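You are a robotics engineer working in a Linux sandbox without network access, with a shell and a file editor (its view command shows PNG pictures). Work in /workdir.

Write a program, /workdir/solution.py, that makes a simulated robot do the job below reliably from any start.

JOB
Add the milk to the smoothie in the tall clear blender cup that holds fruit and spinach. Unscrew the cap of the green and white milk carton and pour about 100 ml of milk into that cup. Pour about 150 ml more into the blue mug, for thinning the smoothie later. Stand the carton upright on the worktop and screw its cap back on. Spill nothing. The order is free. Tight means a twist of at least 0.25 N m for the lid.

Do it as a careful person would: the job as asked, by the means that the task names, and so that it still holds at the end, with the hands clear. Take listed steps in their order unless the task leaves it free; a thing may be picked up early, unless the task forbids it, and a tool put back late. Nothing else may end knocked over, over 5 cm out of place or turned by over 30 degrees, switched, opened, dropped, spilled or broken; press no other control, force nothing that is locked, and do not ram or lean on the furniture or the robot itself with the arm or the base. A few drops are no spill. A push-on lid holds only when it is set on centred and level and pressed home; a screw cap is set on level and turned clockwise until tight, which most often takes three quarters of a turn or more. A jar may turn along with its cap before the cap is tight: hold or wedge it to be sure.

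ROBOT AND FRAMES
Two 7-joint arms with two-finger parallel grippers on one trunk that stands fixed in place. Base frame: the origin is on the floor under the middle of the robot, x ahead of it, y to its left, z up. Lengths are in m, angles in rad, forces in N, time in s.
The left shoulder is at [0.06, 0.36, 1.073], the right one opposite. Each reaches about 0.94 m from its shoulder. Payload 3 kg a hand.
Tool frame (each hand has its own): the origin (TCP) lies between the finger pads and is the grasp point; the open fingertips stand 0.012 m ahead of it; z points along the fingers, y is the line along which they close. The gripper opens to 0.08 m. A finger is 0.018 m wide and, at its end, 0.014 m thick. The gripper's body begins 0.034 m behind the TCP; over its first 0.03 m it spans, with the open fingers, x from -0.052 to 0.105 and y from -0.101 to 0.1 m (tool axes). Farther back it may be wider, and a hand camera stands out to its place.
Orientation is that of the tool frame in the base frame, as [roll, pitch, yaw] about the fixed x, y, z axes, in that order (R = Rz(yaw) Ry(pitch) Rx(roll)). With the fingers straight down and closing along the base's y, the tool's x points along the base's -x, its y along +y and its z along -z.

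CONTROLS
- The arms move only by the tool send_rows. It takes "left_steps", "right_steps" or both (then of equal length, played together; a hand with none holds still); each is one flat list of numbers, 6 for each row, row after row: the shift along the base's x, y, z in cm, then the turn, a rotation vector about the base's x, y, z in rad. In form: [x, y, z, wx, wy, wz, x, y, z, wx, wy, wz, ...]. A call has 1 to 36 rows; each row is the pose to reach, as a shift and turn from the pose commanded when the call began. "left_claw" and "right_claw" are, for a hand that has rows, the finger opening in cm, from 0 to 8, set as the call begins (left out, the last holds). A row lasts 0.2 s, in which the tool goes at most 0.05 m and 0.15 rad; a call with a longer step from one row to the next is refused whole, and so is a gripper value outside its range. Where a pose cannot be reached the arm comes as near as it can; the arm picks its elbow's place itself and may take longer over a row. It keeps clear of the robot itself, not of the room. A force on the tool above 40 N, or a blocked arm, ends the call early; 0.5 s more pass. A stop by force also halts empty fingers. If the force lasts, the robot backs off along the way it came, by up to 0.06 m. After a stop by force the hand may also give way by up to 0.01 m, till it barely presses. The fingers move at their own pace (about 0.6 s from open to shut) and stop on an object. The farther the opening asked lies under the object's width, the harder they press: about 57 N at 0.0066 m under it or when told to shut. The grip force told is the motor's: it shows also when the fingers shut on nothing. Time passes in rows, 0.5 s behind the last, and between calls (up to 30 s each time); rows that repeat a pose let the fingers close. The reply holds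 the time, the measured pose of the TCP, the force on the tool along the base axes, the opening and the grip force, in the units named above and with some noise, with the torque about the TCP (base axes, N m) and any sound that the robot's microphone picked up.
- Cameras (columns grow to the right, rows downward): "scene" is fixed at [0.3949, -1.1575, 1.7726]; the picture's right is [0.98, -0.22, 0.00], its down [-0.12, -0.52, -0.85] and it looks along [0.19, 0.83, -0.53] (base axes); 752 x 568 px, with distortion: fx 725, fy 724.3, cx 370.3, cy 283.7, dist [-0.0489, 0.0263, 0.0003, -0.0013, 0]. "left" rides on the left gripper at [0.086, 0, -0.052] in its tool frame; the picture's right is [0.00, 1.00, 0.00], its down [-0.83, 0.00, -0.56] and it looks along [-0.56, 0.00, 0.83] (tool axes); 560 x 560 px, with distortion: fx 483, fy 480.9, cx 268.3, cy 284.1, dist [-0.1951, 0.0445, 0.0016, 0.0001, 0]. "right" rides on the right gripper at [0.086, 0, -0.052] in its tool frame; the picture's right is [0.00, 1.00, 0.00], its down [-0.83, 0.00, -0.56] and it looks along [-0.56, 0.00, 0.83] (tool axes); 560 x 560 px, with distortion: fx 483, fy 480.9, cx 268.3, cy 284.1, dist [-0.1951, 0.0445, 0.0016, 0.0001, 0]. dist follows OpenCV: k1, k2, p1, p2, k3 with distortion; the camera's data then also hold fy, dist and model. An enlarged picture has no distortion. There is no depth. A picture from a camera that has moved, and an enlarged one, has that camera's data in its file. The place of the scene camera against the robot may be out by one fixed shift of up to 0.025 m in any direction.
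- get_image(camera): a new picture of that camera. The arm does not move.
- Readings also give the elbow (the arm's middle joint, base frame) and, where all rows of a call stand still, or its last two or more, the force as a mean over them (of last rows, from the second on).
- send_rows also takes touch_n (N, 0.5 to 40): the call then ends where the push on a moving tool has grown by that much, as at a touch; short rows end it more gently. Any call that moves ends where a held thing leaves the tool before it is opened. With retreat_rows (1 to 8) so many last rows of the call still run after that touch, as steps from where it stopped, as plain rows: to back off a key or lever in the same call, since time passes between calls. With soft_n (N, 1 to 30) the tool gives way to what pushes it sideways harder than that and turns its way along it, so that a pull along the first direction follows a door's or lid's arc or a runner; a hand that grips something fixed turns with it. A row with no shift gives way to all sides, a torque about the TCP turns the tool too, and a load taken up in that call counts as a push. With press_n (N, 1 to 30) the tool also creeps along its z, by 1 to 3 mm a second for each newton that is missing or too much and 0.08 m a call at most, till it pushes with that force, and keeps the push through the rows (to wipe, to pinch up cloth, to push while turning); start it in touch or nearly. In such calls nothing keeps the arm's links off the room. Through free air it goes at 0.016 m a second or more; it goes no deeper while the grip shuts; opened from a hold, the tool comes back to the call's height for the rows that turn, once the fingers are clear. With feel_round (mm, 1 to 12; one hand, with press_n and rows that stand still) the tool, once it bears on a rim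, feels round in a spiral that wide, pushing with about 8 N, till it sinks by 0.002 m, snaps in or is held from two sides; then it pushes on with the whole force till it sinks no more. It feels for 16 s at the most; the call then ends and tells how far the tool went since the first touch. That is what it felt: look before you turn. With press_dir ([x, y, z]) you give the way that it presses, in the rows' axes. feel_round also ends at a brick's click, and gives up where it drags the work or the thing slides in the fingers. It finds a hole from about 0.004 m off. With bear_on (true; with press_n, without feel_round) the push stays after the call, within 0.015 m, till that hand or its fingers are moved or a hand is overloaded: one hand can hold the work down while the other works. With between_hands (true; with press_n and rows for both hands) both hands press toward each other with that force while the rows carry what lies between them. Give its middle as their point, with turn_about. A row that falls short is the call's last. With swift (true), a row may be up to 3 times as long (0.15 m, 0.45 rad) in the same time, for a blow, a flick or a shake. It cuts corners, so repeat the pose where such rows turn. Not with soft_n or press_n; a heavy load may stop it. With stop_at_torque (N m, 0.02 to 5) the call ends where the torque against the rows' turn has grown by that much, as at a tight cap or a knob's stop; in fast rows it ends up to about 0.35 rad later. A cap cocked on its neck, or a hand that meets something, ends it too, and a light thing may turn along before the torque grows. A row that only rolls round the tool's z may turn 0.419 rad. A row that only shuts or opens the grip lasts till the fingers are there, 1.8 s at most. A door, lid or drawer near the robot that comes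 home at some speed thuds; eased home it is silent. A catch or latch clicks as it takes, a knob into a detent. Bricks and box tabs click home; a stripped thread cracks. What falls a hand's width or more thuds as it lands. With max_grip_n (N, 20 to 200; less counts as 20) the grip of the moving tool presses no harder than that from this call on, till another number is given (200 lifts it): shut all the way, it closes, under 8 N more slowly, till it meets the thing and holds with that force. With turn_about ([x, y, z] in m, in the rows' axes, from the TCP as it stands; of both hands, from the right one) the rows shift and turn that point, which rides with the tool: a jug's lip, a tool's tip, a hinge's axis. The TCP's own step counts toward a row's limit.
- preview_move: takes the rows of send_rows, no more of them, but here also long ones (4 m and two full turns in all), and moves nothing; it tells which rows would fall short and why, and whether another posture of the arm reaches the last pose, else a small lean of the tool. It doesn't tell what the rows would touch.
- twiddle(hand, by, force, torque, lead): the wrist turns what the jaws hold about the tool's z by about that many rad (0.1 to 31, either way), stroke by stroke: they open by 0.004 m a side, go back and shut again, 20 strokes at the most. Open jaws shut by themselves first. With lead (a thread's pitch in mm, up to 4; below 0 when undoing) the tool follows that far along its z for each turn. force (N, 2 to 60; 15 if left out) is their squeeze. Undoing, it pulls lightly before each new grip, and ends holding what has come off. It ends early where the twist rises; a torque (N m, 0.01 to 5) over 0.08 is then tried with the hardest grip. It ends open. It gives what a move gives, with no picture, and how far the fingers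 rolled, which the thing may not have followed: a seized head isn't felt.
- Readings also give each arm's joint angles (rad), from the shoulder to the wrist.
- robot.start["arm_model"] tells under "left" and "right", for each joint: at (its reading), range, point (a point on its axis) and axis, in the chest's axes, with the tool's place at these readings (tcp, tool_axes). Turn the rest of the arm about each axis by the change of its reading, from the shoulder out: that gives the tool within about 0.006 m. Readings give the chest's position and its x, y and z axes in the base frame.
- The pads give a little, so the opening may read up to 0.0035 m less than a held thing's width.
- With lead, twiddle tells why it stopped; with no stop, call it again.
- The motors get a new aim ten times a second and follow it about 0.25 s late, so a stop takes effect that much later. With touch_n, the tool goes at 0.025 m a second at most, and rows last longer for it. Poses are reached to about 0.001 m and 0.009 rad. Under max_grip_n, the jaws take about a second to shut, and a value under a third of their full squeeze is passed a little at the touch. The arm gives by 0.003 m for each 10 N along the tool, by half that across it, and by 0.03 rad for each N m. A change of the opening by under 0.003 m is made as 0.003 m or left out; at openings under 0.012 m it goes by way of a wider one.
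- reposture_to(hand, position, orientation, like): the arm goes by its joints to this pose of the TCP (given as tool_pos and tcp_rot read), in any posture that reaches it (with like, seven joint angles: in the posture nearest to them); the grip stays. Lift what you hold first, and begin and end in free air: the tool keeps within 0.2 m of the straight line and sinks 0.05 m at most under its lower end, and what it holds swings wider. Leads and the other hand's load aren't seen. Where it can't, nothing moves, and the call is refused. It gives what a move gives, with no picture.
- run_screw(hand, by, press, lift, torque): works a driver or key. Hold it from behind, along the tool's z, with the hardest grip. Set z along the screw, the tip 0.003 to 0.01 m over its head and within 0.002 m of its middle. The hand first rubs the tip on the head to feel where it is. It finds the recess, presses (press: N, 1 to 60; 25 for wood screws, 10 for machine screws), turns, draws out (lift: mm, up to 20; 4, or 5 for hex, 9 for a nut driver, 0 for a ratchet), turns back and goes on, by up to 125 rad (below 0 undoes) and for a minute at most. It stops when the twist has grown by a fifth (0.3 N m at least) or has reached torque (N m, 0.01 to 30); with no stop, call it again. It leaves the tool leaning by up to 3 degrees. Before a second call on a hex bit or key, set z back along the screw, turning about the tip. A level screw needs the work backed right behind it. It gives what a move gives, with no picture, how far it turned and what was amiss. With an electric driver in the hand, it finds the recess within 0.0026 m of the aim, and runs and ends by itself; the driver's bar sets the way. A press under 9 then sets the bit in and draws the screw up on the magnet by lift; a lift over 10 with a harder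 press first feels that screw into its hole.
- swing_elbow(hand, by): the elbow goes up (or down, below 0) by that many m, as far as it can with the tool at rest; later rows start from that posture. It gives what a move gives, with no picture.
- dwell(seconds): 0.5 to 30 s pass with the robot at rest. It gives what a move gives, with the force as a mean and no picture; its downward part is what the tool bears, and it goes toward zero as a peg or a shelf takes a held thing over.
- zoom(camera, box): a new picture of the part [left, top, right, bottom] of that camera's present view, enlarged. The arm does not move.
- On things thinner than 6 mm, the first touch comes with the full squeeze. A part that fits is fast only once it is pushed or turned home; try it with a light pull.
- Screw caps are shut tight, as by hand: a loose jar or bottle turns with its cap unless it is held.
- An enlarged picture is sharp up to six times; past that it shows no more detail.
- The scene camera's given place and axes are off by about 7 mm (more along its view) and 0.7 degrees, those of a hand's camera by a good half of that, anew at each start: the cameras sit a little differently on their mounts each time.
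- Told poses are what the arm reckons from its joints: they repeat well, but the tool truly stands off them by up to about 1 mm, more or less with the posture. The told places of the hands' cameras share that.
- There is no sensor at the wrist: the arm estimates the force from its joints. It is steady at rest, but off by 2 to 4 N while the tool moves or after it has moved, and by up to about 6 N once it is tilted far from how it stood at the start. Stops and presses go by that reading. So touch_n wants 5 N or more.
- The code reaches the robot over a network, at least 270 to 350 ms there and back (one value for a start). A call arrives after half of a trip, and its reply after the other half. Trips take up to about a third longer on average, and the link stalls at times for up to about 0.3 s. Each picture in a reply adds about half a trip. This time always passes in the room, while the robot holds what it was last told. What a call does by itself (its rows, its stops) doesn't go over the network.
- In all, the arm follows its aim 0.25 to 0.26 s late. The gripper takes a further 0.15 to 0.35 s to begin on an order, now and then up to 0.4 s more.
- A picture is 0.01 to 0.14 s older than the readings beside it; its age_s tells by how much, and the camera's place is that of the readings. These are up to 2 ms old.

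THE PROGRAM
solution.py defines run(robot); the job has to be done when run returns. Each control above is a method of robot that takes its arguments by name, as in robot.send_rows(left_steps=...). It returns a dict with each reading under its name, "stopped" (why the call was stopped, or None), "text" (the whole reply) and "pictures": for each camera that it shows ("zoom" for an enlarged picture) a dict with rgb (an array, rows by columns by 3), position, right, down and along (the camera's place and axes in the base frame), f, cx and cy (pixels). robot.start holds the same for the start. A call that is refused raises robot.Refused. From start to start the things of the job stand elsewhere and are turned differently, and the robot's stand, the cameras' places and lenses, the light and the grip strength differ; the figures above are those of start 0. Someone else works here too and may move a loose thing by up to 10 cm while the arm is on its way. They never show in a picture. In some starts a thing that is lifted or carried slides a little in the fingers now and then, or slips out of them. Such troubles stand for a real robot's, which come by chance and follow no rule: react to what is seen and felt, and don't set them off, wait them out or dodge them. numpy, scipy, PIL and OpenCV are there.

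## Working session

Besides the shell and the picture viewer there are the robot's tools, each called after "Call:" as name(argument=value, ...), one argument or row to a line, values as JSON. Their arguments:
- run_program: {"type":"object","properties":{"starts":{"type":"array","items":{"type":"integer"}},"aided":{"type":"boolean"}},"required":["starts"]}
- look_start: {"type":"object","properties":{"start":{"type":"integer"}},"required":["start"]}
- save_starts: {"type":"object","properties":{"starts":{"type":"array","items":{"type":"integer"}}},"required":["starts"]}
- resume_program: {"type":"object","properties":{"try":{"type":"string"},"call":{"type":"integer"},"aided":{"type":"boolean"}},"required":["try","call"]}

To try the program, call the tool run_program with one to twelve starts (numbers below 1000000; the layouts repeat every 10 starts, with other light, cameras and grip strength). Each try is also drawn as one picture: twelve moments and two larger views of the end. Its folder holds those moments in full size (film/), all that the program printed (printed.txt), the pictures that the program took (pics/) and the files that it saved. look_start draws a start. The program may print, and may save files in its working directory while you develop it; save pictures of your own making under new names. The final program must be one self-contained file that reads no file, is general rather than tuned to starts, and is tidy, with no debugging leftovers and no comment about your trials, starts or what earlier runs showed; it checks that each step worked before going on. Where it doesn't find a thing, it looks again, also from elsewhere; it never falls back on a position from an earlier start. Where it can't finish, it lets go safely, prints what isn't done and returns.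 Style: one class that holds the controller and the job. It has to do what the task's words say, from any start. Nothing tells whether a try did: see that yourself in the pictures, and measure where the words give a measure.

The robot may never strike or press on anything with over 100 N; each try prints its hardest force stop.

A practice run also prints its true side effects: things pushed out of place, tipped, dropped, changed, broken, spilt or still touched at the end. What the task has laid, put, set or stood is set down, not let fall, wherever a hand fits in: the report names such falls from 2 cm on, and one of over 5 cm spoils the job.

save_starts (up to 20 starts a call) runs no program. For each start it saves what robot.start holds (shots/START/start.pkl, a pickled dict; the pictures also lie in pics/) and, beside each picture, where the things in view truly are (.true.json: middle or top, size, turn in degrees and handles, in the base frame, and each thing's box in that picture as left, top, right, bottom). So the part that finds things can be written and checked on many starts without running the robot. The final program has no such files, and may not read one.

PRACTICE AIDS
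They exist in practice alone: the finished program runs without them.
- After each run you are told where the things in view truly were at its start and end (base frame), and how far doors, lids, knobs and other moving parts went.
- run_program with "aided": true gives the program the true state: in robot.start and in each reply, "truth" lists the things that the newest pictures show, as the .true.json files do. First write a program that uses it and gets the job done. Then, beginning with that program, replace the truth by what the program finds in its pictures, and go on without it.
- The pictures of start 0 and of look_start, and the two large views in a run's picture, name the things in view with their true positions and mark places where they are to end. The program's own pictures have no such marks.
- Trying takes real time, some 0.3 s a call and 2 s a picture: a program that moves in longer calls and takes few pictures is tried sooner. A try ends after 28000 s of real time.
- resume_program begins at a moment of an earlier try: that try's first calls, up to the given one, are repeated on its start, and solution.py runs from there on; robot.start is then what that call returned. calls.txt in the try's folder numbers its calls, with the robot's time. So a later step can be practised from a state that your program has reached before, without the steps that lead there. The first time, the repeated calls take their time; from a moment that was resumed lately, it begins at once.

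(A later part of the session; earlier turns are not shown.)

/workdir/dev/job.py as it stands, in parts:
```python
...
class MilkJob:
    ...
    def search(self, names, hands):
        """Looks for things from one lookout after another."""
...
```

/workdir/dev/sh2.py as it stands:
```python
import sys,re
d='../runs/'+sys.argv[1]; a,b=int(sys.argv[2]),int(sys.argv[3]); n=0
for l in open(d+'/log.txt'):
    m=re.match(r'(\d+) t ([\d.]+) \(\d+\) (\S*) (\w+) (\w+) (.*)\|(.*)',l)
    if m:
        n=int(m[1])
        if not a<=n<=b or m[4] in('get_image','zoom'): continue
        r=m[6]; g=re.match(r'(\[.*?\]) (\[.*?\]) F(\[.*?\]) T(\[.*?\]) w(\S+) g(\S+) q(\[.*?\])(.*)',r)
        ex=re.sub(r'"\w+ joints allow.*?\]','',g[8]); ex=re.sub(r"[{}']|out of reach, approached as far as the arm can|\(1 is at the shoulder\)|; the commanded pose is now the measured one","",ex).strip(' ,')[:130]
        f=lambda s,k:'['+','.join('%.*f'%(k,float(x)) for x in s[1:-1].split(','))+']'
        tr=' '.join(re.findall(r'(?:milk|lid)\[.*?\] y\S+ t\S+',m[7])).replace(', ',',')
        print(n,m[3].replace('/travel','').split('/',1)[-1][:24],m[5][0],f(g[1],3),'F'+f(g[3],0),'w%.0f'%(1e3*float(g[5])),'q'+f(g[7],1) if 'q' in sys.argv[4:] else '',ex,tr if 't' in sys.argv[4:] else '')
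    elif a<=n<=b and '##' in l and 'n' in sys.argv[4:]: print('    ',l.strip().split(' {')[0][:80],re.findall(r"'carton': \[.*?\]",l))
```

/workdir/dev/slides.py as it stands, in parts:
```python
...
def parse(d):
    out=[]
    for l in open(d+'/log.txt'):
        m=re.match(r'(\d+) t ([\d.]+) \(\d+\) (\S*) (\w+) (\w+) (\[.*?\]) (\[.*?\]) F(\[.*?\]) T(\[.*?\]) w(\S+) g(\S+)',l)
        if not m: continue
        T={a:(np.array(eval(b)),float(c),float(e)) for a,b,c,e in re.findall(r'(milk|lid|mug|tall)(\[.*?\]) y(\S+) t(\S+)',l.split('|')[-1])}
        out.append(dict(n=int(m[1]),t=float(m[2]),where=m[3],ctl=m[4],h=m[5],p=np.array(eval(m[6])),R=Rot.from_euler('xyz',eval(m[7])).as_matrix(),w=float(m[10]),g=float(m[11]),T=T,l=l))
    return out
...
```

```bash
cd /workdir/dev && python3 sh2.py 009_start58 14 24 t n | cut -c1-260; python3 sh2.py 008_start45 15 21 t | cut -c1-260;  python3 - <<'E'
from slides import *
import re
# weight change at the first lifts
for tag in('carry_by_top/carry','serve/carry'):
    o=[]
    for d in sorted(glob.glob('../runs/00[89]*')+glob.glob('../runs/010*')):
        C=[c for c in parse(d) if c['h']=='right']
        for a,b in zip(C,C[1:]):
            if b['where'].endswith(tag) and not a['where'].endswith(tag) and 'meter' not in a['where']:
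                F=lambda c:eval(re.search(r'F(\[.*?\])',c['l'])[1])[2]
                o.append('%s:%.1f/%.1f'%(d[-2:],F(a),F(b)))
    print(tag,' '.join(o))
E
```

```text
14 take_carton/carry_by_top r [0.739,-0.186,1.107] F[-0,1,3] w80   milk[0.739,-0.186,1.016] y37.0 t0 lid[0.739,-0.186,1.131] y37.0 t0
15 carry_by_top/set_claw r [0.739,-0.186,1.107] F[-0,2,3] w64   milk[0.739,-0.187,1.016] y37.0 t0 lid[0.739,-0.187,1.131] y37.0 t0
     ## scan['left', ['mug', 'cup']] -> [] ["'carton': [0.7384, -0.1861]"]
     ## choose_spot[] -> None ["'carton': [0.7384, -0.1861]"]
17 carry_by_top/carry r [0.739,-0.186,1.128] F[-0,0,-7] w64   milk[0.738,-0.188,1.02] y37.0 t0 lid[0.739,-0.188,1.134] y37.0 t0
18 carry_by_top/carry r [0.679,-0.120,1.136] F[-1,-1,6] w40  stopped: stopped in row 6 (right hand): the held thing left the tool, , stopped in row 6 (right hand): the held thing left the too milk[0.693,-0.133,1.018] y28.0 t5 lid[0.688,-0.123,1.132] y28.0 t5
19 carry_by_top/set_claw r [0.680,-0.121,1.133] F[0,-1,1] w80   milk[0.698,-0.143,1.016] y28.0 t0 lid[0.698,-0.142,1.131] y28.0 t0
20 carry_by_top r [0.680,-0.121,1.202] F[0,1,-0] w80   milk[0.698,-0.143,1.016] y28.0 t0 lid[0.698,-0.143,1.131] y28.0 t0
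21 go_to_lookout l [0.390,0.250,1.430] F[1,-0,0] w80   milk[0.698,-0.143,1.016] y28.0 t0 lid[0.698,-0.143,1.131] y28.0 t0
22 go_to_lookout r [0.391,-0.270,1.430] F[0,0,1] w80   milk[0.698,-0.143,1.016] y28.0 t0 lid[0.698,-0.143,1.131] y28.0 t0
     ## scan['right', ['carton']] -> [] ["'carton': [0.692, -0.1471]"]
24 sight_carton r [0.692,-0.148,1.220] F[-0,-0,0] w80   milk[0.698,-0.143,1.016] y28.0 t0 lid[0.698,-0.143,1.131] y28.0 t0
15 carry_by_top/set_claw r [0.560,-0.295,1.108] F[-1,1,-1] w65   milk[0.56,-0.295,1.016] y-170.0 t0 lid[0.56,-0.295,1.131] y-170.0 t0
17 carry_by_top/carry r [0.560,-0.295,1.127] F[-2,0,-2] w65   milk[0.558,-0.295,1.017] y-170.0 t0 lid[0.558,-0.295,1.132] y-170.0 t0
18 carry_by_top/carry r [0.565,0.000,1.132] F[0,0,-8] w65   milk[0.563,0.0,1.022] y180.0 t0 lid[0.563,0.0,1.136] y180.0 t0
19 carry_by_top/lower_carto r [0.566,0.001,1.127] F[1,0,-4] w65  stopped: "stopped in row 7 (right hand): the force on the tool changed by as much as was asked; the commanded pose now lies on the milk[0.564,0.001,1.017] y-180.0 t0 lid[0.564,0.001,1.131] y-180.
20 carry_by_top/set_claw r [0.566,0.001,1.127] F[1,0,0] w80   milk[0.563,0.0,1.016] y-180.0 t0 lid[0.563,0.0,1.131] y-180.0 t0
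21 carry_by_top r [0.566,0.000,1.196] F[0,2,-1] w80   milk[0.563,0.0,1.016] y-180.0 t0 lid[0.563,0.0,1.131] y-180.0 t0
carry_by_top/carry 40:0.1/-9.0 41:-1.2/0.5 41:-0.6/-9.8 42:2.2/-6.7 43:0.7/-7.4 44:1.4/-7.0 45:-0.6/-2.5 47:0.2/-7.9 48:0.3/-7.2 49:2.1/-7.8 50:2.6/-7.8 51:-0.5/-6.5 52:-2.2/-10.4 53:0.6/-7.3 55:0.6/-7.5 57:-0.4/-8.3 58:3.1/-7.0 58:1.1/-7.9 59:-0.1/-7.3 60:1.2/-1.3 60:-0.3/2.2 62:0.5/-8.3 63:2.5/-9.4 64:0.5/-7.4 65:-0.5/-8.0 67:1.4/-10.0 69:-0.2/-9.0 69:1.5/-8.1
serve/carry 40:1.9/-6.4 40:-3.1/-6.2 41:-1.4/-9.5 41:-5.0/-8.8 42:-0.3/-9.8 42:-3.1/-5.7 43:-2.2/-11.1 43:-6.6/-11.3 44:2.8/-5.0 44:0.4/-4.8 45:-2.2/-10.0 47:3.4/-7.1 47:-2.7/-6.8 48:-1.7/-9.6 48:-5.1/-8.8 49:1.6/-9.6 49:-6.0/-8.4
```

```bash
cd /workdir; ls; ls dev runs; wc -l dev/job.py; cat solution.py
```

```text
dev
mont.py
pics
runs
shots
solution.py
start0
dev:
__pycache__
base.py
cam.py
cup.pk
cupdata.py
ed.py
ev.py
fake.py
fit2.py
fitm.py
job.py
job_v1.py
job_v2.py
kin.py
mugl.py
scales.py
sh2.py
show.py
simmeter.py
slides.py
t1.py
t2.py
t3.py
t4.py
t46.py
t47.py
t48.py
t49.py
t5.py
t50.py
t51.py
t6.py
tips.py
v1.py
v10.py
v2.py
v3.py
v4.py
v5.py
v6.py
v7.py
v8.py
v9.py
vis.py
wrap.py

runs:
002_start2
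003_start9
004_start9
005_start9
006_start20
006_start21
006_start23
006_start24
006_start26
006_start28
007_start30
007_start31
007_start32
007_start33
007_start34
007_start35
007_start36
007_start37
007_start38
007_start39
008_start40
008_start41
008_start42
008_start43
008_start44
008_start45
008_start46
008_start47
008_start48
008_start49
009_start50
009_start51
009_start52
009_start53
009_start55
009_start57
009_start58
009_start59
010_start60
010_start62
010_start63
010_start64
010_start65
010_start67
010_start69
1297 dev/job.py
import sys,os; sys.path.insert(0,'/workdir/dev')
from wrap import *
from fake import L
class D(Dev):
    def serve(s,name):
        if name=='mug': return
        if s.l in(0,5):
            s.pick_up_cap(); s.pass_cap('left'); s.put_cap_down(s.has_cap); s.go_to_lookout('right')
        if s.l in(2,7):
            s.pick_up_cap(); s.move_clear('left',(at(s.spot+[0.06,0.07],1.17),pointing_down(-0.8))); s.set_claw('left',0.05); s.has_cap=None; s.call('dwell',seconds=2)
        if s.l==9:
            s.free_right_hand(); s.spot=s.spot+[0.03,0]
    def held_cap(s):
        r=super().held_cap(); print('seat',r); return r
def run(robot):
    T={t['name']:t for t in robot.start['truth']}
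    j=D(robot); j.l=min(L,key=lambda k:gap(L[k][0],T['milk carton']['centre'])); real=job.find_lying_cap
    def fl(pic,g):
        r=real(pic,g); t=j.truth['lid']; print('lying',t['centre'],t['tilt'],'fit',r); return r
    job.find_lying_cap=fl
    go(j)
```

```bash
cd /workdir/dev; sed -n 1,520p job.py
```

```text
"""Pours milk from a screw-capped carton into a blender cup and a mug, then closes the carton again.

The right hand stands the carton where both hands reach it, holds it from the side and pours.
The left hand works the cap, and its camera watches the milk rise.
"""
import itertools
import warnings

import cv2
import numpy as np
from scipy.ndimage import gaussian_filter1d, uniform_filter1d
from scipy.optimize import least_squares
from scipy.spatial import cKDTree
from scipy.spatial.transform import Rotation, Slerp

UP = np.array([0.0, 0.0, 1.0])
QUARTER = np.pi / 2

# The things of the job (m).
TABLE = 0.9
CARTON_HALF, CARTON_TOP = 0.0345, TABLE + 0.218
COLLAR_R, COLLAR_Z = 0.0167, TABLE + 0.22
NECK_R, NECK_TOP = 0.0105, TABLE + 0.233
CAP_R, CAP_HALF, CAP_FOOT = 0.0135, 0.0055, TABLE + 0.2233
MUG_R, MUG_GLAZE_R, MUG_INNER_R, MUG_RIM = 0.039, 0.0374, 0.035, TABLE + 0.095
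CUP_R, CUP_RIM_R, CUP_RIM = 0.0475, 0.039, TABLE + 0.138
RIM = {"cup": CUP_RIM, "mug": MUG_RIM}
CUP_WALL = (0.003, 0.006, 0.012, 0.022, 0.04, 0.11), (0.024, 0.028, 0.0315, 0.034, 0.036, 0.038)  # heights, radii

# The milk (ml).
AMOUNTS = {"cup": 100, "mug": 150}
SCALES = {"cup": ((0.012, 0.035, 0.045), (15, 59, 80)),  # the levels that show well, and the milk at each
          "mug": ((0.012, 0.07), (15, 236))}
POUR_RATE = 13  # a second

# The robot (m): heights of the TCP in each grip, and the arm's build.
TOP_GRIP, SIDE_GRIP, CAP_GRIP = CARTON_TOP - 0.011, TABLE + 0.125, NECK_TOP + 0.0055
CARRY_HEIGHT = 0.022
CAP_TORQUE = 0.55  # N m
WRIST_BACK, WRIST_OUT, REACH = 0.207, 0.088, 0.695
HAND_BOXES = (((-0.034, 0.034), (-0.103, 0.103), (-0.1, -0.034)),
              ((-0.052, 0.108), (-0.03, 0.03), (-0.1, -0.034)),
              ((-0.01, 0.01), (-0.055, 0.055), (-0.034, 0.012)),
              ((-0.065, 0.065), (-0.065, 0.065), (-0.29, -0.1)))
LOOKOUTS = {"left": ((0.25, 0.0), (0.12, -0.5), (0.35, 0.45)), "right": ((-0.27, 0.0), (-0.15, 0.5), (-0.36, -0.45))}
ROW_TIME, ARM_LAG, TICK = 0.2, 0.25, 0.05  # s


# ---------------------------------------------------------------------------------------------- geometry

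def unit(angle):
    """Level unit vector(s) at a heading."""
    return np.stack([np.cos(angle), np.sin(angle), np.zeros_like(angle, dtype=float)], -1)


def at(xy, z):
    return np.array([xy[0], xy[1], z], float)


def turn(vector):
    return Rotation.from_rotvec(vector).as_matrix()


def turn_between(first, second):
    return Rotation.from_matrix(second @ first.T).as_rotvec()


def gap(first, second):
    """Level distance between two places."""
    return float(np.hypot(first[0] - second[0], first[1] - second[1]))


def pose_gap(first, second):
    """Distance between two poses, a radian counting as 0.1 m."""
    return np.linalg.norm(first[0] - second[0]) + 0.1 * np.linalg.norm(turn_between(first[1], second[1]))


def nearest_face(yaw, heading):
    """The one of a square's four directions that lies nearest to a heading."""
    return heading + (yaw - heading + QUARTER / 2) % QUARTER - QUARTER / 2


def pointing_down(yaw):
    """Tool axes with the fingers down and the camera looking toward `yaw`."""
    return turn(UP * yaw) @ np.diag([-1.0, 1.0, -1.0])


def pointing_level(yaw, roll=0.0):
    """Tool axes with the fingers toward `yaw` and the camera below; a roll tips what is held to the right."""
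    return np.c_[-UP, unit(yaw + QUARTER), unit(yaw)] @ turn(UP * roll)


def shifted(pose, shift):
    return pose[0] + shift, pose[1]


def backed(pose, distance):
    return shifted(pose, -distance * pose[1][:, 2])


def placed(pose, points):
    return pose[0] + points @ pose[1].T


def lattice(boxes, step=0.014):
    """Points that fill boxes, each given by its three ranges."""
    grids = [np.meshgrid(*(np.linspace(a, b, int((b - a) / step) + 2) for a, b in box)) for box in boxes]
    return np.concatenate([np.stack(grid, -1).reshape(-1, 3) for grid in grids])


def plane(centre, half, step, z):
    """A square grid of points on a level plane, indexed [x, y]."""
    u = np.arange(-round(half / step), round(half / step) + 1) * step
    x, y = np.meshgrid(centre[0] + u, centre[1] + u, indexing="ij")
    return np.stack([x, y, np.full_like(x, z)], -1)


def lift_needed(points, obstacles, margin=0.01):
    """How far points must rise to clear the worktop and upright cylinders (xy, radius, top)."""
    floor = np.full(len(points), TABLE)
    for xy, radius, top in obstacles:
        over = np.linalg.norm(points[:, :2] - xy, axis=1) < radius + margin
        floor[over] = np.maximum(floor[over], top)
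    return max(0.0, float(np.max(floor + margin - points[:, 2])))


def raised_clear(poses, points, obstacles, slope=0.8):
    """The path of a body, raised by gentle ramps where it would touch something."""
    places = np.array([p for p, _ in poses])
    bodies = [placed(pose, points) for pose in poses]
    needed = places[:, 2] + [max(lift_needed(body, obstacles), TABLE + 0.016 - body[:, 2].min()) for body in bodies]
    steps = [gap(a[0], b[0]) + 0.1 * np.linalg.norm(turn_between(a[1], b[1])) for a, b in zip(poses, poses[1:])]
    way = np.r_[0, np.cumsum(steps)]
    heights = np.max(needed - slope * abs(way[:, None] - way), axis=1)
    return [(at(p, z), axes) for (p, axes), z in zip(poses, heights)]


def between(poses, marks, where):
    """Poses at the places `where` along a path whose own poses stand at the rising `marks`."""
    where = np.clip(where, marks[0], marks[-1])
    places = np.stack([np.interp(where, marks, [p[k] for p, _ in poses]) for k in range(3)], -1)
    return list(zip(places, Slerp(marks, Rotation.from_matrix([axes for _, axes in poses]))(where).as_matrix()))


# -------------------------------------------------------------------------------------------------- milk

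def kept_volume(tilt):
    """The most milk (ml) that stays under the lip of the carton at a tilt."""
    width, height, bore = 0.0657, 0.216, 0.009
    below_lip = NECK_TOP - TABLE - (np.arange(40) + 0.5) / 40 * height
    depths = (width - bore) / 2 + below_lip / np.tan(np.asarray(tilt))[..., None]
    return 1e6 * width * height * np.clip(depths, 0, width).mean(-1)


def outflow(excess):
    """The usual flow (ml/s) over the lip when the carton holds so much more than it can keep."""
    return 15.6 * (np.maximum(excess, 0) / 84) ** 1.24


def drained(milk, gains, tilts):
    """What is left of the milk after a course of tilts, one for each TICK; `gains` scale the usual flow."""
    for kept in kept_volume(tilts):
        milk = milk - TICK * gains * outflow(milk - kept)
    return milk


def tilt_course(start, pause, rows):
    """The tilt at each TICK of a call: it rests for `pause` (s), follows the rows, and rests till the reply."""
    times = pause + ROW_TIME * np.arange(len(rows) + 1)
    return np.interp(np.arange(TICK / 2, times[-1] + 0.5 - ARM_LAG, TICK), times, np.r_[start, rows])


# ------------------------------------------------------------------------------------------------ vision

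def project(pic, points):
    """Pixels of base-frame points; points out of view land far outside the picture."""
    d = np.asarray(points, float) - pic["position"]
    depth = d @ pic["along"]
    safe = np.maximum(depth, 1e-4)
    x, y = d @ pic["right"] / safe, d @ pic["down"] / safe
    r2 = np.minimum(x * x + y * y, 4.0)
    k1, k2, p1, p2, k3 = pic.get("dist", np.zeros(5))
    gain = 1 + k1 * r2 + k2 * r2 ** 2 + k3 * r2 ** 3
    u = x * gain + 2 * p1 * x * y + p2 * (r2 + 2 * x * x)
    v = y * gain + p1 * (r2 + 2 * y * y) + 2 * p2 * x * y
    uv = np.stack([pic["f"] * u + pic["cx"], pic.get("fy", pic["f"]) * v + pic["cy"]], -1)
    return np.where(((depth > 1e-3) & (r2 < 1.2))[..., None], uv, -1e3)


def sample(pic, layer, points, outside=np.nan):
    """Values of an image layer where the points show."""
    uv = project(pic, points).astype(np.float32)
    flat = uv.reshape(-1, 2)
    padded = np.resize(flat, (-(-len(flat) // 1024), 1024, 2))
    values = cv2.remap(layer, padded[..., 0], padded[..., 1], cv2.INTER_LINEAR, borderMode=cv2.BORDER_REPLICATE)
    values = values.ravel()[:len(flat)].reshape(uv.shape[:-1])
    seen = (uv >= 0).all(-1) & (uv[..., 0] <= layer.shape[1] - 1) & (uv[..., 1] <= layer.shape[0] - 1)
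    return np.where(seen, values, outside).astype(np.float32)


def camera_axes(pic):
    return np.c_[pic["right"], pic["down"], pic["along"]]


def remounted(pic, error):
    """The picture with its camera shifted and turned on its mount by `error` (six numbers, tool axes)."""
    axes = turn(pic["tool"] @ error[3:]) @ camera_axes(pic)
    return dict(pic, position=pic["position"] + pic["tool"] @ error[:3], **dict(zip(("right", "down", "along"), axes.T)))


def channels(pic, blur=0.7):
    return cv2.split(cv2.GaussianBlur(pic["rgb"].astype(np.float32), (0, 0), blur))


def ramp(value, low, high):
    return np.clip((value - low) / (high - low), 0, 1).astype(np.float32)


def peak(profiles, offsets):
    """Sub-sample place and height of each row's maximum."""
    profiles = np.nan_to_num(profiles, nan=-9.0)
    rows = np.arange(len(profiles))
    i = np.argmax(profiles[:, 1:-1], 1) + 1
    a, b, c = profiles[rows, i - 1], profiles[rows, i], profiles[rows, i + 1]
    shift = np.clip(0.5 * (a - c) / np.minimum(a - 2 * b + c, -1e-9), -1, 1)
    return offsets[i] + shift * (offsets[1] - offsets[0]), b


def facing_wall(pic, centres, radius, heights, spread):
    """Points on the side of upright cylinders that faces the camera, indexed [centre, height, angle]."""
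    toward = pic["position"] - centres
    heading = np.arctan2(toward[..., 1], toward[..., 0])
    spokes = unit(heading[..., None] + np.asarray(spread))[..., None, :, :]
    levels = np.asarray(heights)[:, None, None] * UP
    return centres[..., None, None, :] * [1, 1, 0] + spokes * np.reshape(radius, (-1, 1, 1)) + levels


def fit_circle(response, guess, z, radii, search, floor):
    """The level circle, of about one of the `radii`, with the strongest `response(centre, spokes, radii)`.

    Returns its middle and the points on it where the response passes `floor`, or None."""
    spokes = unit(np.radians(np.arange(0, 360, 4.0)))
    shifts = plane(guess, search, 0.0007, z).reshape(-1, 1, 3)
    votes = [np.clip(np.nan_to_num(response(shifts, spokes, r)), 0, 3 * floor).sum(1) for r in radii]
    k, i = np.unravel_index(np.argmax(votes), np.shape(votes))
    middle, radius = shifts[i, 0], radii[k]
    for span in (0.002, 0.0015):
        offsets = np.linspace(-span - 0.0004, span + 0.0004, 33)
        where, strength = peak(response(middle, spokes[:, None], (radius + offsets)[:, None]), offsets)
        good = (strength > floor) & (abs(where) < span)
        if good.sum() < 20:
            return None
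        points = middle + spokes[good] * (radius + where[good])[:, None]
        fit = least_squares(
            lambda v: np.r_[np.linalg.norm(points[:, :2] - v[:2], axis=1) - radius - v[2], v[2]],
            np.r_[middle[:2], 0], loss="cauchy", f_scale=0.0003, x_scale=0.001, gtol=1e-14)
        middle, radius = at(fit.x, z), radius + fit.x[2]
    return middle[:2], points[abs(fit.fun[:-1]) < 0.0006]


def find_edge(pic):
    """The x of the worktop's front edge: the farthest long step from dark to light, or None."""
    xs = np.arange(0.38, 0.7, 0.002)
    x, y = np.meshgrid(xs, pic["position"][1] + np.linspace(-0.2, 0.2, 41))
    light = sample(pic, np.log(sum(channels(pic)) + 30), np.stack([x, y, np.full_like(x, TABLE)], -1))
    steps = np.median(np.nan_to_num(light[:, 4:] - light[:, :-4]), axis=0)
    return xs[2:-2][steps > 0.5 * steps.max()][-1] if steps.max() > 0.06 else None


def greenness(pic):
    r, g, b = channels(pic)
    return (g - np.maximum(r, b)) / (g + 12)


def square_top(pic, centre, half, step=0.002):
    """The best place (score, xy, yaw) for a green square of the carton's size at the height of its top."""
    grid = plane(centre, half, step, CARTON_TOP)
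    green = sample(pic, ramp(greenness(pic), 0.08, 0.3), grid, 0.0)
    local = plane((0, 0), 0.07, step, 0)
    yaws = np.radians(np.arange(0, 90, 5))
    scores = []
    for yaw in yaws:
        reach = np.maximum(abs(local @ unit(yaw)), abs(local @ unit(yaw + QUARTER)))
        inside = (reach < CARTON_HALF) & (np.linalg.norm(local, axis=-1) > 0.018)
        around = (reach > CARTON_HALF + 0.002) & (reach < CARTON_HALF + 0.012)
        kernel = inside / inside.sum() - around / around.sum()
        scores.append(cv2.filter2D(green, -1, kernel.astype(np.float32), borderType=cv2.BORDER_CONSTANT))
    k, i, j = np.unravel_index(np.argmax(scores), np.shape(scores))
    return float(scores[k][i, j]), grid[i, j, :2], yaws[k]


def paleness(pic):
    """A layer that is high on white and on the worktop, and low on green."""
    r, g, _ = channels(pic)
    return np.log((r + 8) / (g + 8))


def find_collar(pic, guess):
    """The white collar round the carton's neck: its middle and points on its edge, or None."""
    pale = paleness(pic)
    white = np.percentile(sample(pic, pale, plane(guess, 0.022, 0.001, COLLAR_Z), -1), 97) - 0.2

    def white_to_green(centre, spokes, radii):
        inner, within, without, outer = (sample(pic, pale, centre + spokes * (radii + extra))
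                                         for extra in (-0.0013, -0.0005, 0.0005, 0.002))
        return (within - without) * (inner > np.maximum(white, outer + 0.2))

    return fit_circle(white_to_green, guess, COLLAR_Z, COLLAR_R * np.linspace(0.9, 1.1, 5), 0.012, 0.08)


def square_yaw(pic, xy, yaw):
    """Refines the carton's turn on the edges of its top that stand against the background."""
    pale = paleness(pic)
    along, offsets = np.linspace(-0.028, 0.028, 29), np.linspace(-0.005, 0.005, 41)
    middle = at(xy, CARTON_TOP)
    toward = pic["position"] - middle
    for span in (0.1, 0.02):
        turns = np.linspace(-span, span, 21)
        score = np.zeros(len(turns))
        for n, extra in enumerate(turns):
            for k in range(4):
                out, side = unit(yaw + extra + k * QUARTER), unit(yaw + extra + (k + 1) * QUARTER)
                if toward @ out < CARTON_HALF + 0.01:
                    points = middle + side * along[:, None, None] + out * (CARTON_HALF + offsets)[:, None]
                    profile = np.nan_to_num(sample(pic, pale, points)).mean(0)
                    score[n] += np.sum(np.maximum(profile[2:] - profile[:-2], 0) ** 2)
        yaw += peak(score[None], turns)[0][0]
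    return yaw


def find_carton(pic, guess, half=0.16):
    """The carton's top in a close picture: (xy, yaw, points on the collar's edge), or None."""
    score, xy, yaw = square_top(pic, guess, half)
    collar = find_collar(pic, xy) if score > 0.35 else None
    if collar is None or len(collar[1]) < 20:
        return None
    return collar[0], square_yaw(pic, collar[0], yaw), collar[1]


def fit_mount(views):
    """The camera's error on its mount and the collar's middle that make several views agree, and their misfit.

    Each view is a picture and the points on the collar's edge that were found in it."""
    rays = [(points - pic["position"]) @ camera_axes(pic) for pic, points in views]

    def misfits(v):
        parts = [v[:3] / 0.003, v[3:6] / 0.004]
        for (pic, _), local in zip(views, rays):
            camera = remounted(pic, v[:6])
            d = local @ camera_axes(camera).T
            points = camera["position"] + d * (COLLAR_Z - camera["position"][2]) / d[:, 2:]
            parts.append((np.linalg.norm(points[:, :2] - v[6:], axis=1) - COLLAR_R) / 0.0008)
        return np.concatenate(parts)

    fit = least_squares(misfits, np.r_[np.zeros(6), views[-1][1].mean(0)[:2]], x_scale=0.001)
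    return fit.x[:6], fit.x[6:], 0.0008 * np.sqrt(np.mean(fit.fun[6:] ** 2))


def cap_misfit(pic, guess):
    """How far the cap's lower edge shows from where it is on a closed carton; infinity if it is not found."""
    pale, collar = paleness(pic), find_collar(pic, guess)
    xy = guess if collar is None else collar[0]

    def green_to_white(centre, spokes, radii):
        within, without = (sample(pic, pale, centre + spokes * (radii + extra)) for extra in (-0.0007, 0.0007))
        return without - within

    foot = fit_circle(green_to_white, xy, CAP_FOOT, [CAP_R], 0.009, 0.1)
    return np.inf if foot is None else gap(foot[0], xy)


def fit_cap(pic, pose, lying=False):
    """How the cap's outline lies off a pose: its shift and, unless it is lying flat, its turn about y; or None."""
    around = unit(np.radians(np.arange(0, 360, 3.0)))
    rings = (CAP_R, CAP_HALF), (CAP_R, 0.0013 - CAP_HALF), (CAP_R - 0.0015, -CAP_HALF)
    body = np.concatenate([around * radius + z * UP for radius, z in rings])
    green, free = greenness(pic), np.array([1, 1, not lying, not lying])
    level = 0 if lying else np.percentile(sample(pic, green, placed(pose, 0.5 * body), 0), 60)
    size = int(0.0014 * pic["f"] / np.linalg.norm(pose[0] - pic["position"]))
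    mask = cv2.morphologyEx(np.uint8(green > max(0.5 * level, 0.08)), cv2.MORPH_OPEN, np.ones((size, size), np.uint8))
    _, labels, stats, _ = cv2.connectedComponentsWithStats(mask)
    if len(stats) < 2:
        return None
    normals = around[::3, :2].T
    pixels = cv2.convexHull(cv2.findNonZero(np.uint8(labels == 1 + np.argmax(stats[1:, cv2.CC_STAT_AREA]))))
    extent = (pixels[:, 0] @ normals).max(0)

    def misfits(v):
        off = v * free
        points = placed(pose, placed((off[:3], turn([0, off[3], 0])), body))
        return ((project(pic, points) @ normals).max(0) - extent) / pic["f"]

    fit = least_squares(misfits, np.zeros(4), loss="soft_l1", f_scale=0.002, x_scale=[0.001] * 3 + [0.05], gtol=1e-14)
    return fit.x * free if np.median(abs(fit.fun)) < (0.012 if lying else 0.003) else None


def spot_cap(pic, centre, half):
    """The rough place of a lone green patch of the cap's size on the worktop, or None."""
    grid = plane(centre, half, 0.002, TABLE + CAP_HALF)
    green = sample(pic, ramp(greenness(pic), 0.1, 0.3), grid, 0.0)
    reach = np.linalg.norm(plane((0, 0), 0.034, 0.002, 0), axis=-1)
    inside, around = reach < CAP_R, (reach > 0.021) & (reach < 0.033)
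    kernel = inside / inside.sum() - 3 * around / around.sum()
    scores = cv2.filter2D(green, -1, kernel.astype(np.float32), borderType=cv2.BORDER_CONSTANT)
    return grid.reshape(-1, 3)[np.argmax(scores), :2] if scores.max() > 0.7 else None


def find_lying_cap(pic, guess):
    """The middle of the cap on the worktop and whether its dark hollow faces up; or None."""
    pose = at(guess, TABLE + CAP_HALF), pointing_down(0)
    off = fit_cap(pic, pose, lying=True)
    if off is None:
        return None
    top = placed(pose, off[:3]) + CAP_HALF * UP
    rings = top + unit(np.radians(np.arange(0, 360, 6.0))) * np.array([0.012, 0.009, 0.007, 0.005])[:, None, None]
    light = sample(pic, channels(pic)[1], rings, 0)
    return top[:2], np.percentile(light[1:], 25) < 0.7 * np.median(light[0])


def mug_blue(pic):
    r, g, b = channels(pic)
    return ramp((b - np.maximum(0.93 * r, 0.95 * g)) / (b + 12), 0.04, 0.2)


def mug_scores(pic, grid):
    """How well a blue wall under a pale opening fits at each place."""
    blue = mug_blue(pic)
    wall = facing_wall(pic, grid, MUG_R, np.linspace(TABLE + 0.02, MUG_RIM - 0.006, 4), np.linspace(-1.0, 1.0, 5))
    opening = (grid * [1, 1, 0] + MUG_RIM * UP)[:, None] + unit(np.linspace(0, 2 * np.pi, 12, endpoint=False)) * 0.033
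    return sample(pic, blue, wall, 0).mean((-1, -2)) - 1.5 * sample(pic, blue, opening, 0.3).mean(-1)


def share(pic, layer, grid, radius, heights, spread):
    """The mean of a layer over the facing side of an upright cylinder at each place."""
    return sample(pic, layer, facing_wall(pic, grid, radius, np.add(TABLE, heights), spread), 0).mean((-1, -2))


def cup_scores(pic, grid):
    """How well dark leaves over orange fruit, in a narrow column seen from above, fit at each place."""
    r, g, b = channels(pic)
    leaf = ramp((g - 0.5 * r - 0.5 * b) / (g + 12), 0.06, 0.2) * ramp((g - r) / (g + 12), -0.12, 0.0)
    fruit = ramp((r - b) / (r + 12), 0.4, 0.55)
    low = grid, 0.022, [0.012, 0.022], np.linspace(-1.2, 1.2, 5)
    leaves = share(pic, leaf, grid, 0.026, [0.068, 0.08, 0.092], np.linspace(-1.1, 1.1, 5))
    crown = share(pic, leaf, grid, 0.02, [0.1], np.linspace(0, 2 * np.pi, 8, endpoint=False))
    beside = share(pic, leaf, grid, 0.043, [0.06, 0.075, 0.09], [-1.6, 1.6])
    return np.maximum(0.5 * (leaves + crown - share(pic, leaf, *low)) - beside, 0) * (0.5 + share(pic, fruit, *low))


def cup_side_scores(pic, grid):
    """How well a column of leaves over fruit that ends at the cup's floor, seen from the side, fits at each place."""
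    r, g, b = channels(pic)
    leaf = ramp((g - r) / (g + 12), -0.14, -0.02) * ramp((g - b) / (g + 12), 0.05, 0.15)
    fruit = ramp((r - b) / (r + 12), 0.4, 0.55)
    return 0.5 * (share(pic, leaf, grid, 0.033, [0.068, 0.078, 0.088], np.linspace(-1.4, 1.4, 9))
                  - share(pic, leaf, grid, 0.042, [0.06, 0.075, 0.09], [-1.6, 1.6])
                  + share(pic, fruit, grid, 0.022, [0.011, 0.015, 0.019], np.linspace(-1.2, 1.2, 9))
                  - share(pic, fruit, grid, 0.03, [0.001, 0.005, 0.008], np.linspace(-0.8, 0.8, 9)))


def spot_vessel(pic, name, centre, half, step):
    """The rough place of the "cup" or the "mug" in a picture, or None."""
    grid = plane(centre, half, step, TABLE).reshape(-1, 3)
    from_side = pic["along"][2] > -0.5
    scores = (mug_scores if name == "mug" else cup_side_scores if from_side else cup_scores)(pic, grid)
    return grid[np.argmax(scores), :2] if scores.max() > 0.42 else None


def find_rim(pic, name, guess):
    """The middle of a vessel's rim in an enlarged picture from above, or None."""
    r, g, b = channels(pic, 1.0)
    warm, light = np.log((r + 8) / (b + 8)), np.log(r + g + b + 30)

    def white_to_blue(centre, spokes, radii):
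        inner, outer = (sample(pic, warm, centre + spokes * (radii + extra)) for extra in (-0.0007, 0.0007))
        return inner - outer

    def dark_line(centre, spokes, radii):
        inner, line, outer = (sample(pic, light, centre + spokes * (radii + extra)) for extra in (-0.002, 0, 0.002))
        return np.minimum(inner, outer) - line

    if name == "mug":
        rim = fit_circle(white_to_blue, guess, MUG_RIM, [MUG_GLAZE_R], 0.016, 0.1)
    else:
        rim = fit_circle(dark_line, guess, CUP_RIM, [CUP_RIM_R], 0.016, 0.06)
    return rim[0] if rim is not None and len(rim[1]) >= 30 else None


def handle_heading(pic, xy):
    """The side of the mug on which its handle stands out."""
    headings = np.radians(np.arange(0, 360, 5.0))
    loop = np.array([[0.047, 0.081], [0.058, 0.08], [0.068, 0.071], [0.072, 0.057], [0.068, 0.042], [0.056, 0.028]])
    points = at(xy, TABLE) + unit(headings)[:, None] * loop[:, :1] + loop[:, 1:] * UP
    circle = at(xy, 0) + unit(headings) * (MUG_R + 0.002)
    body = cv2.convexHull(np.float32(project(pic, np.r_[circle + TABLE * UP, circle + MUG_RIM * UP])))
    clear = np.array([[cv2.pointPolygonTest(body, (float(u), float(v)), False) < 0 for u, v in row]
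                      for row in project(pic, points)])
    score = ((sample(pic, mug_blue(pic), points, 0.4) - 0.4) * clear).sum(1)
    return headings[np.argmax(gaussian_filter1d(score, 1.5, mode="wrap"))]


def cup_level(pic, xy):
    """The milk's height in the cup: how far up the near wall has one hue, with no fruit or leaf showing."""
    heights = np.arange(0.004, 0.09, 0.0005)
    wall = facing_wall(pic, at(xy, 0), np.interp(heights, *CUP_WALL), TABLE + heights, np.linspace(-0.89, 0.67, 57))
    r, g = (sample(pic, layer, wall, 0) + 5 for layer in channels(pic)[:2])
    hue = cv2.GaussianBlur(np.log(r / g), (0, 0), 1.0)
    coloured = np.percentile(abs(hue - np.percentile(hue[2:14], 30)), 88, axis=1)
    return heights[np.argmin(np.cumsum(np.clip(coloured - 0.07, -0.03, 0.03)))]


def mug_level(pic, xy):
    """The milk's height in the mug, from the step in brightness on the far wall; None if that is unclear."""
    heights = np.arange(0.002, 0.08, 0.0004)
    wall = facing_wall(pic, at(xy, 0), MUG_INNER_R, TABLE + heights, np.pi + np.linspace(-0.7, 0.7, 57))
    rays = pic["position"] - wall
    at_rim = wall + rays * (MUG_RIM - wall[..., 2:]) / rays[..., 2:]
    light = sample(pic, np.log(channels(pic, 1.0)[2] + 10), wall)
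    light[np.linalg.norm(at_rim[..., :2] - xy, axis=-1) > MUG_INNER_R - 0.002] = np.nan
    steps = np.clip(np.nan_to_num(light[:-6] - light[6:]), -0.1, 0.15).mean(1)
```

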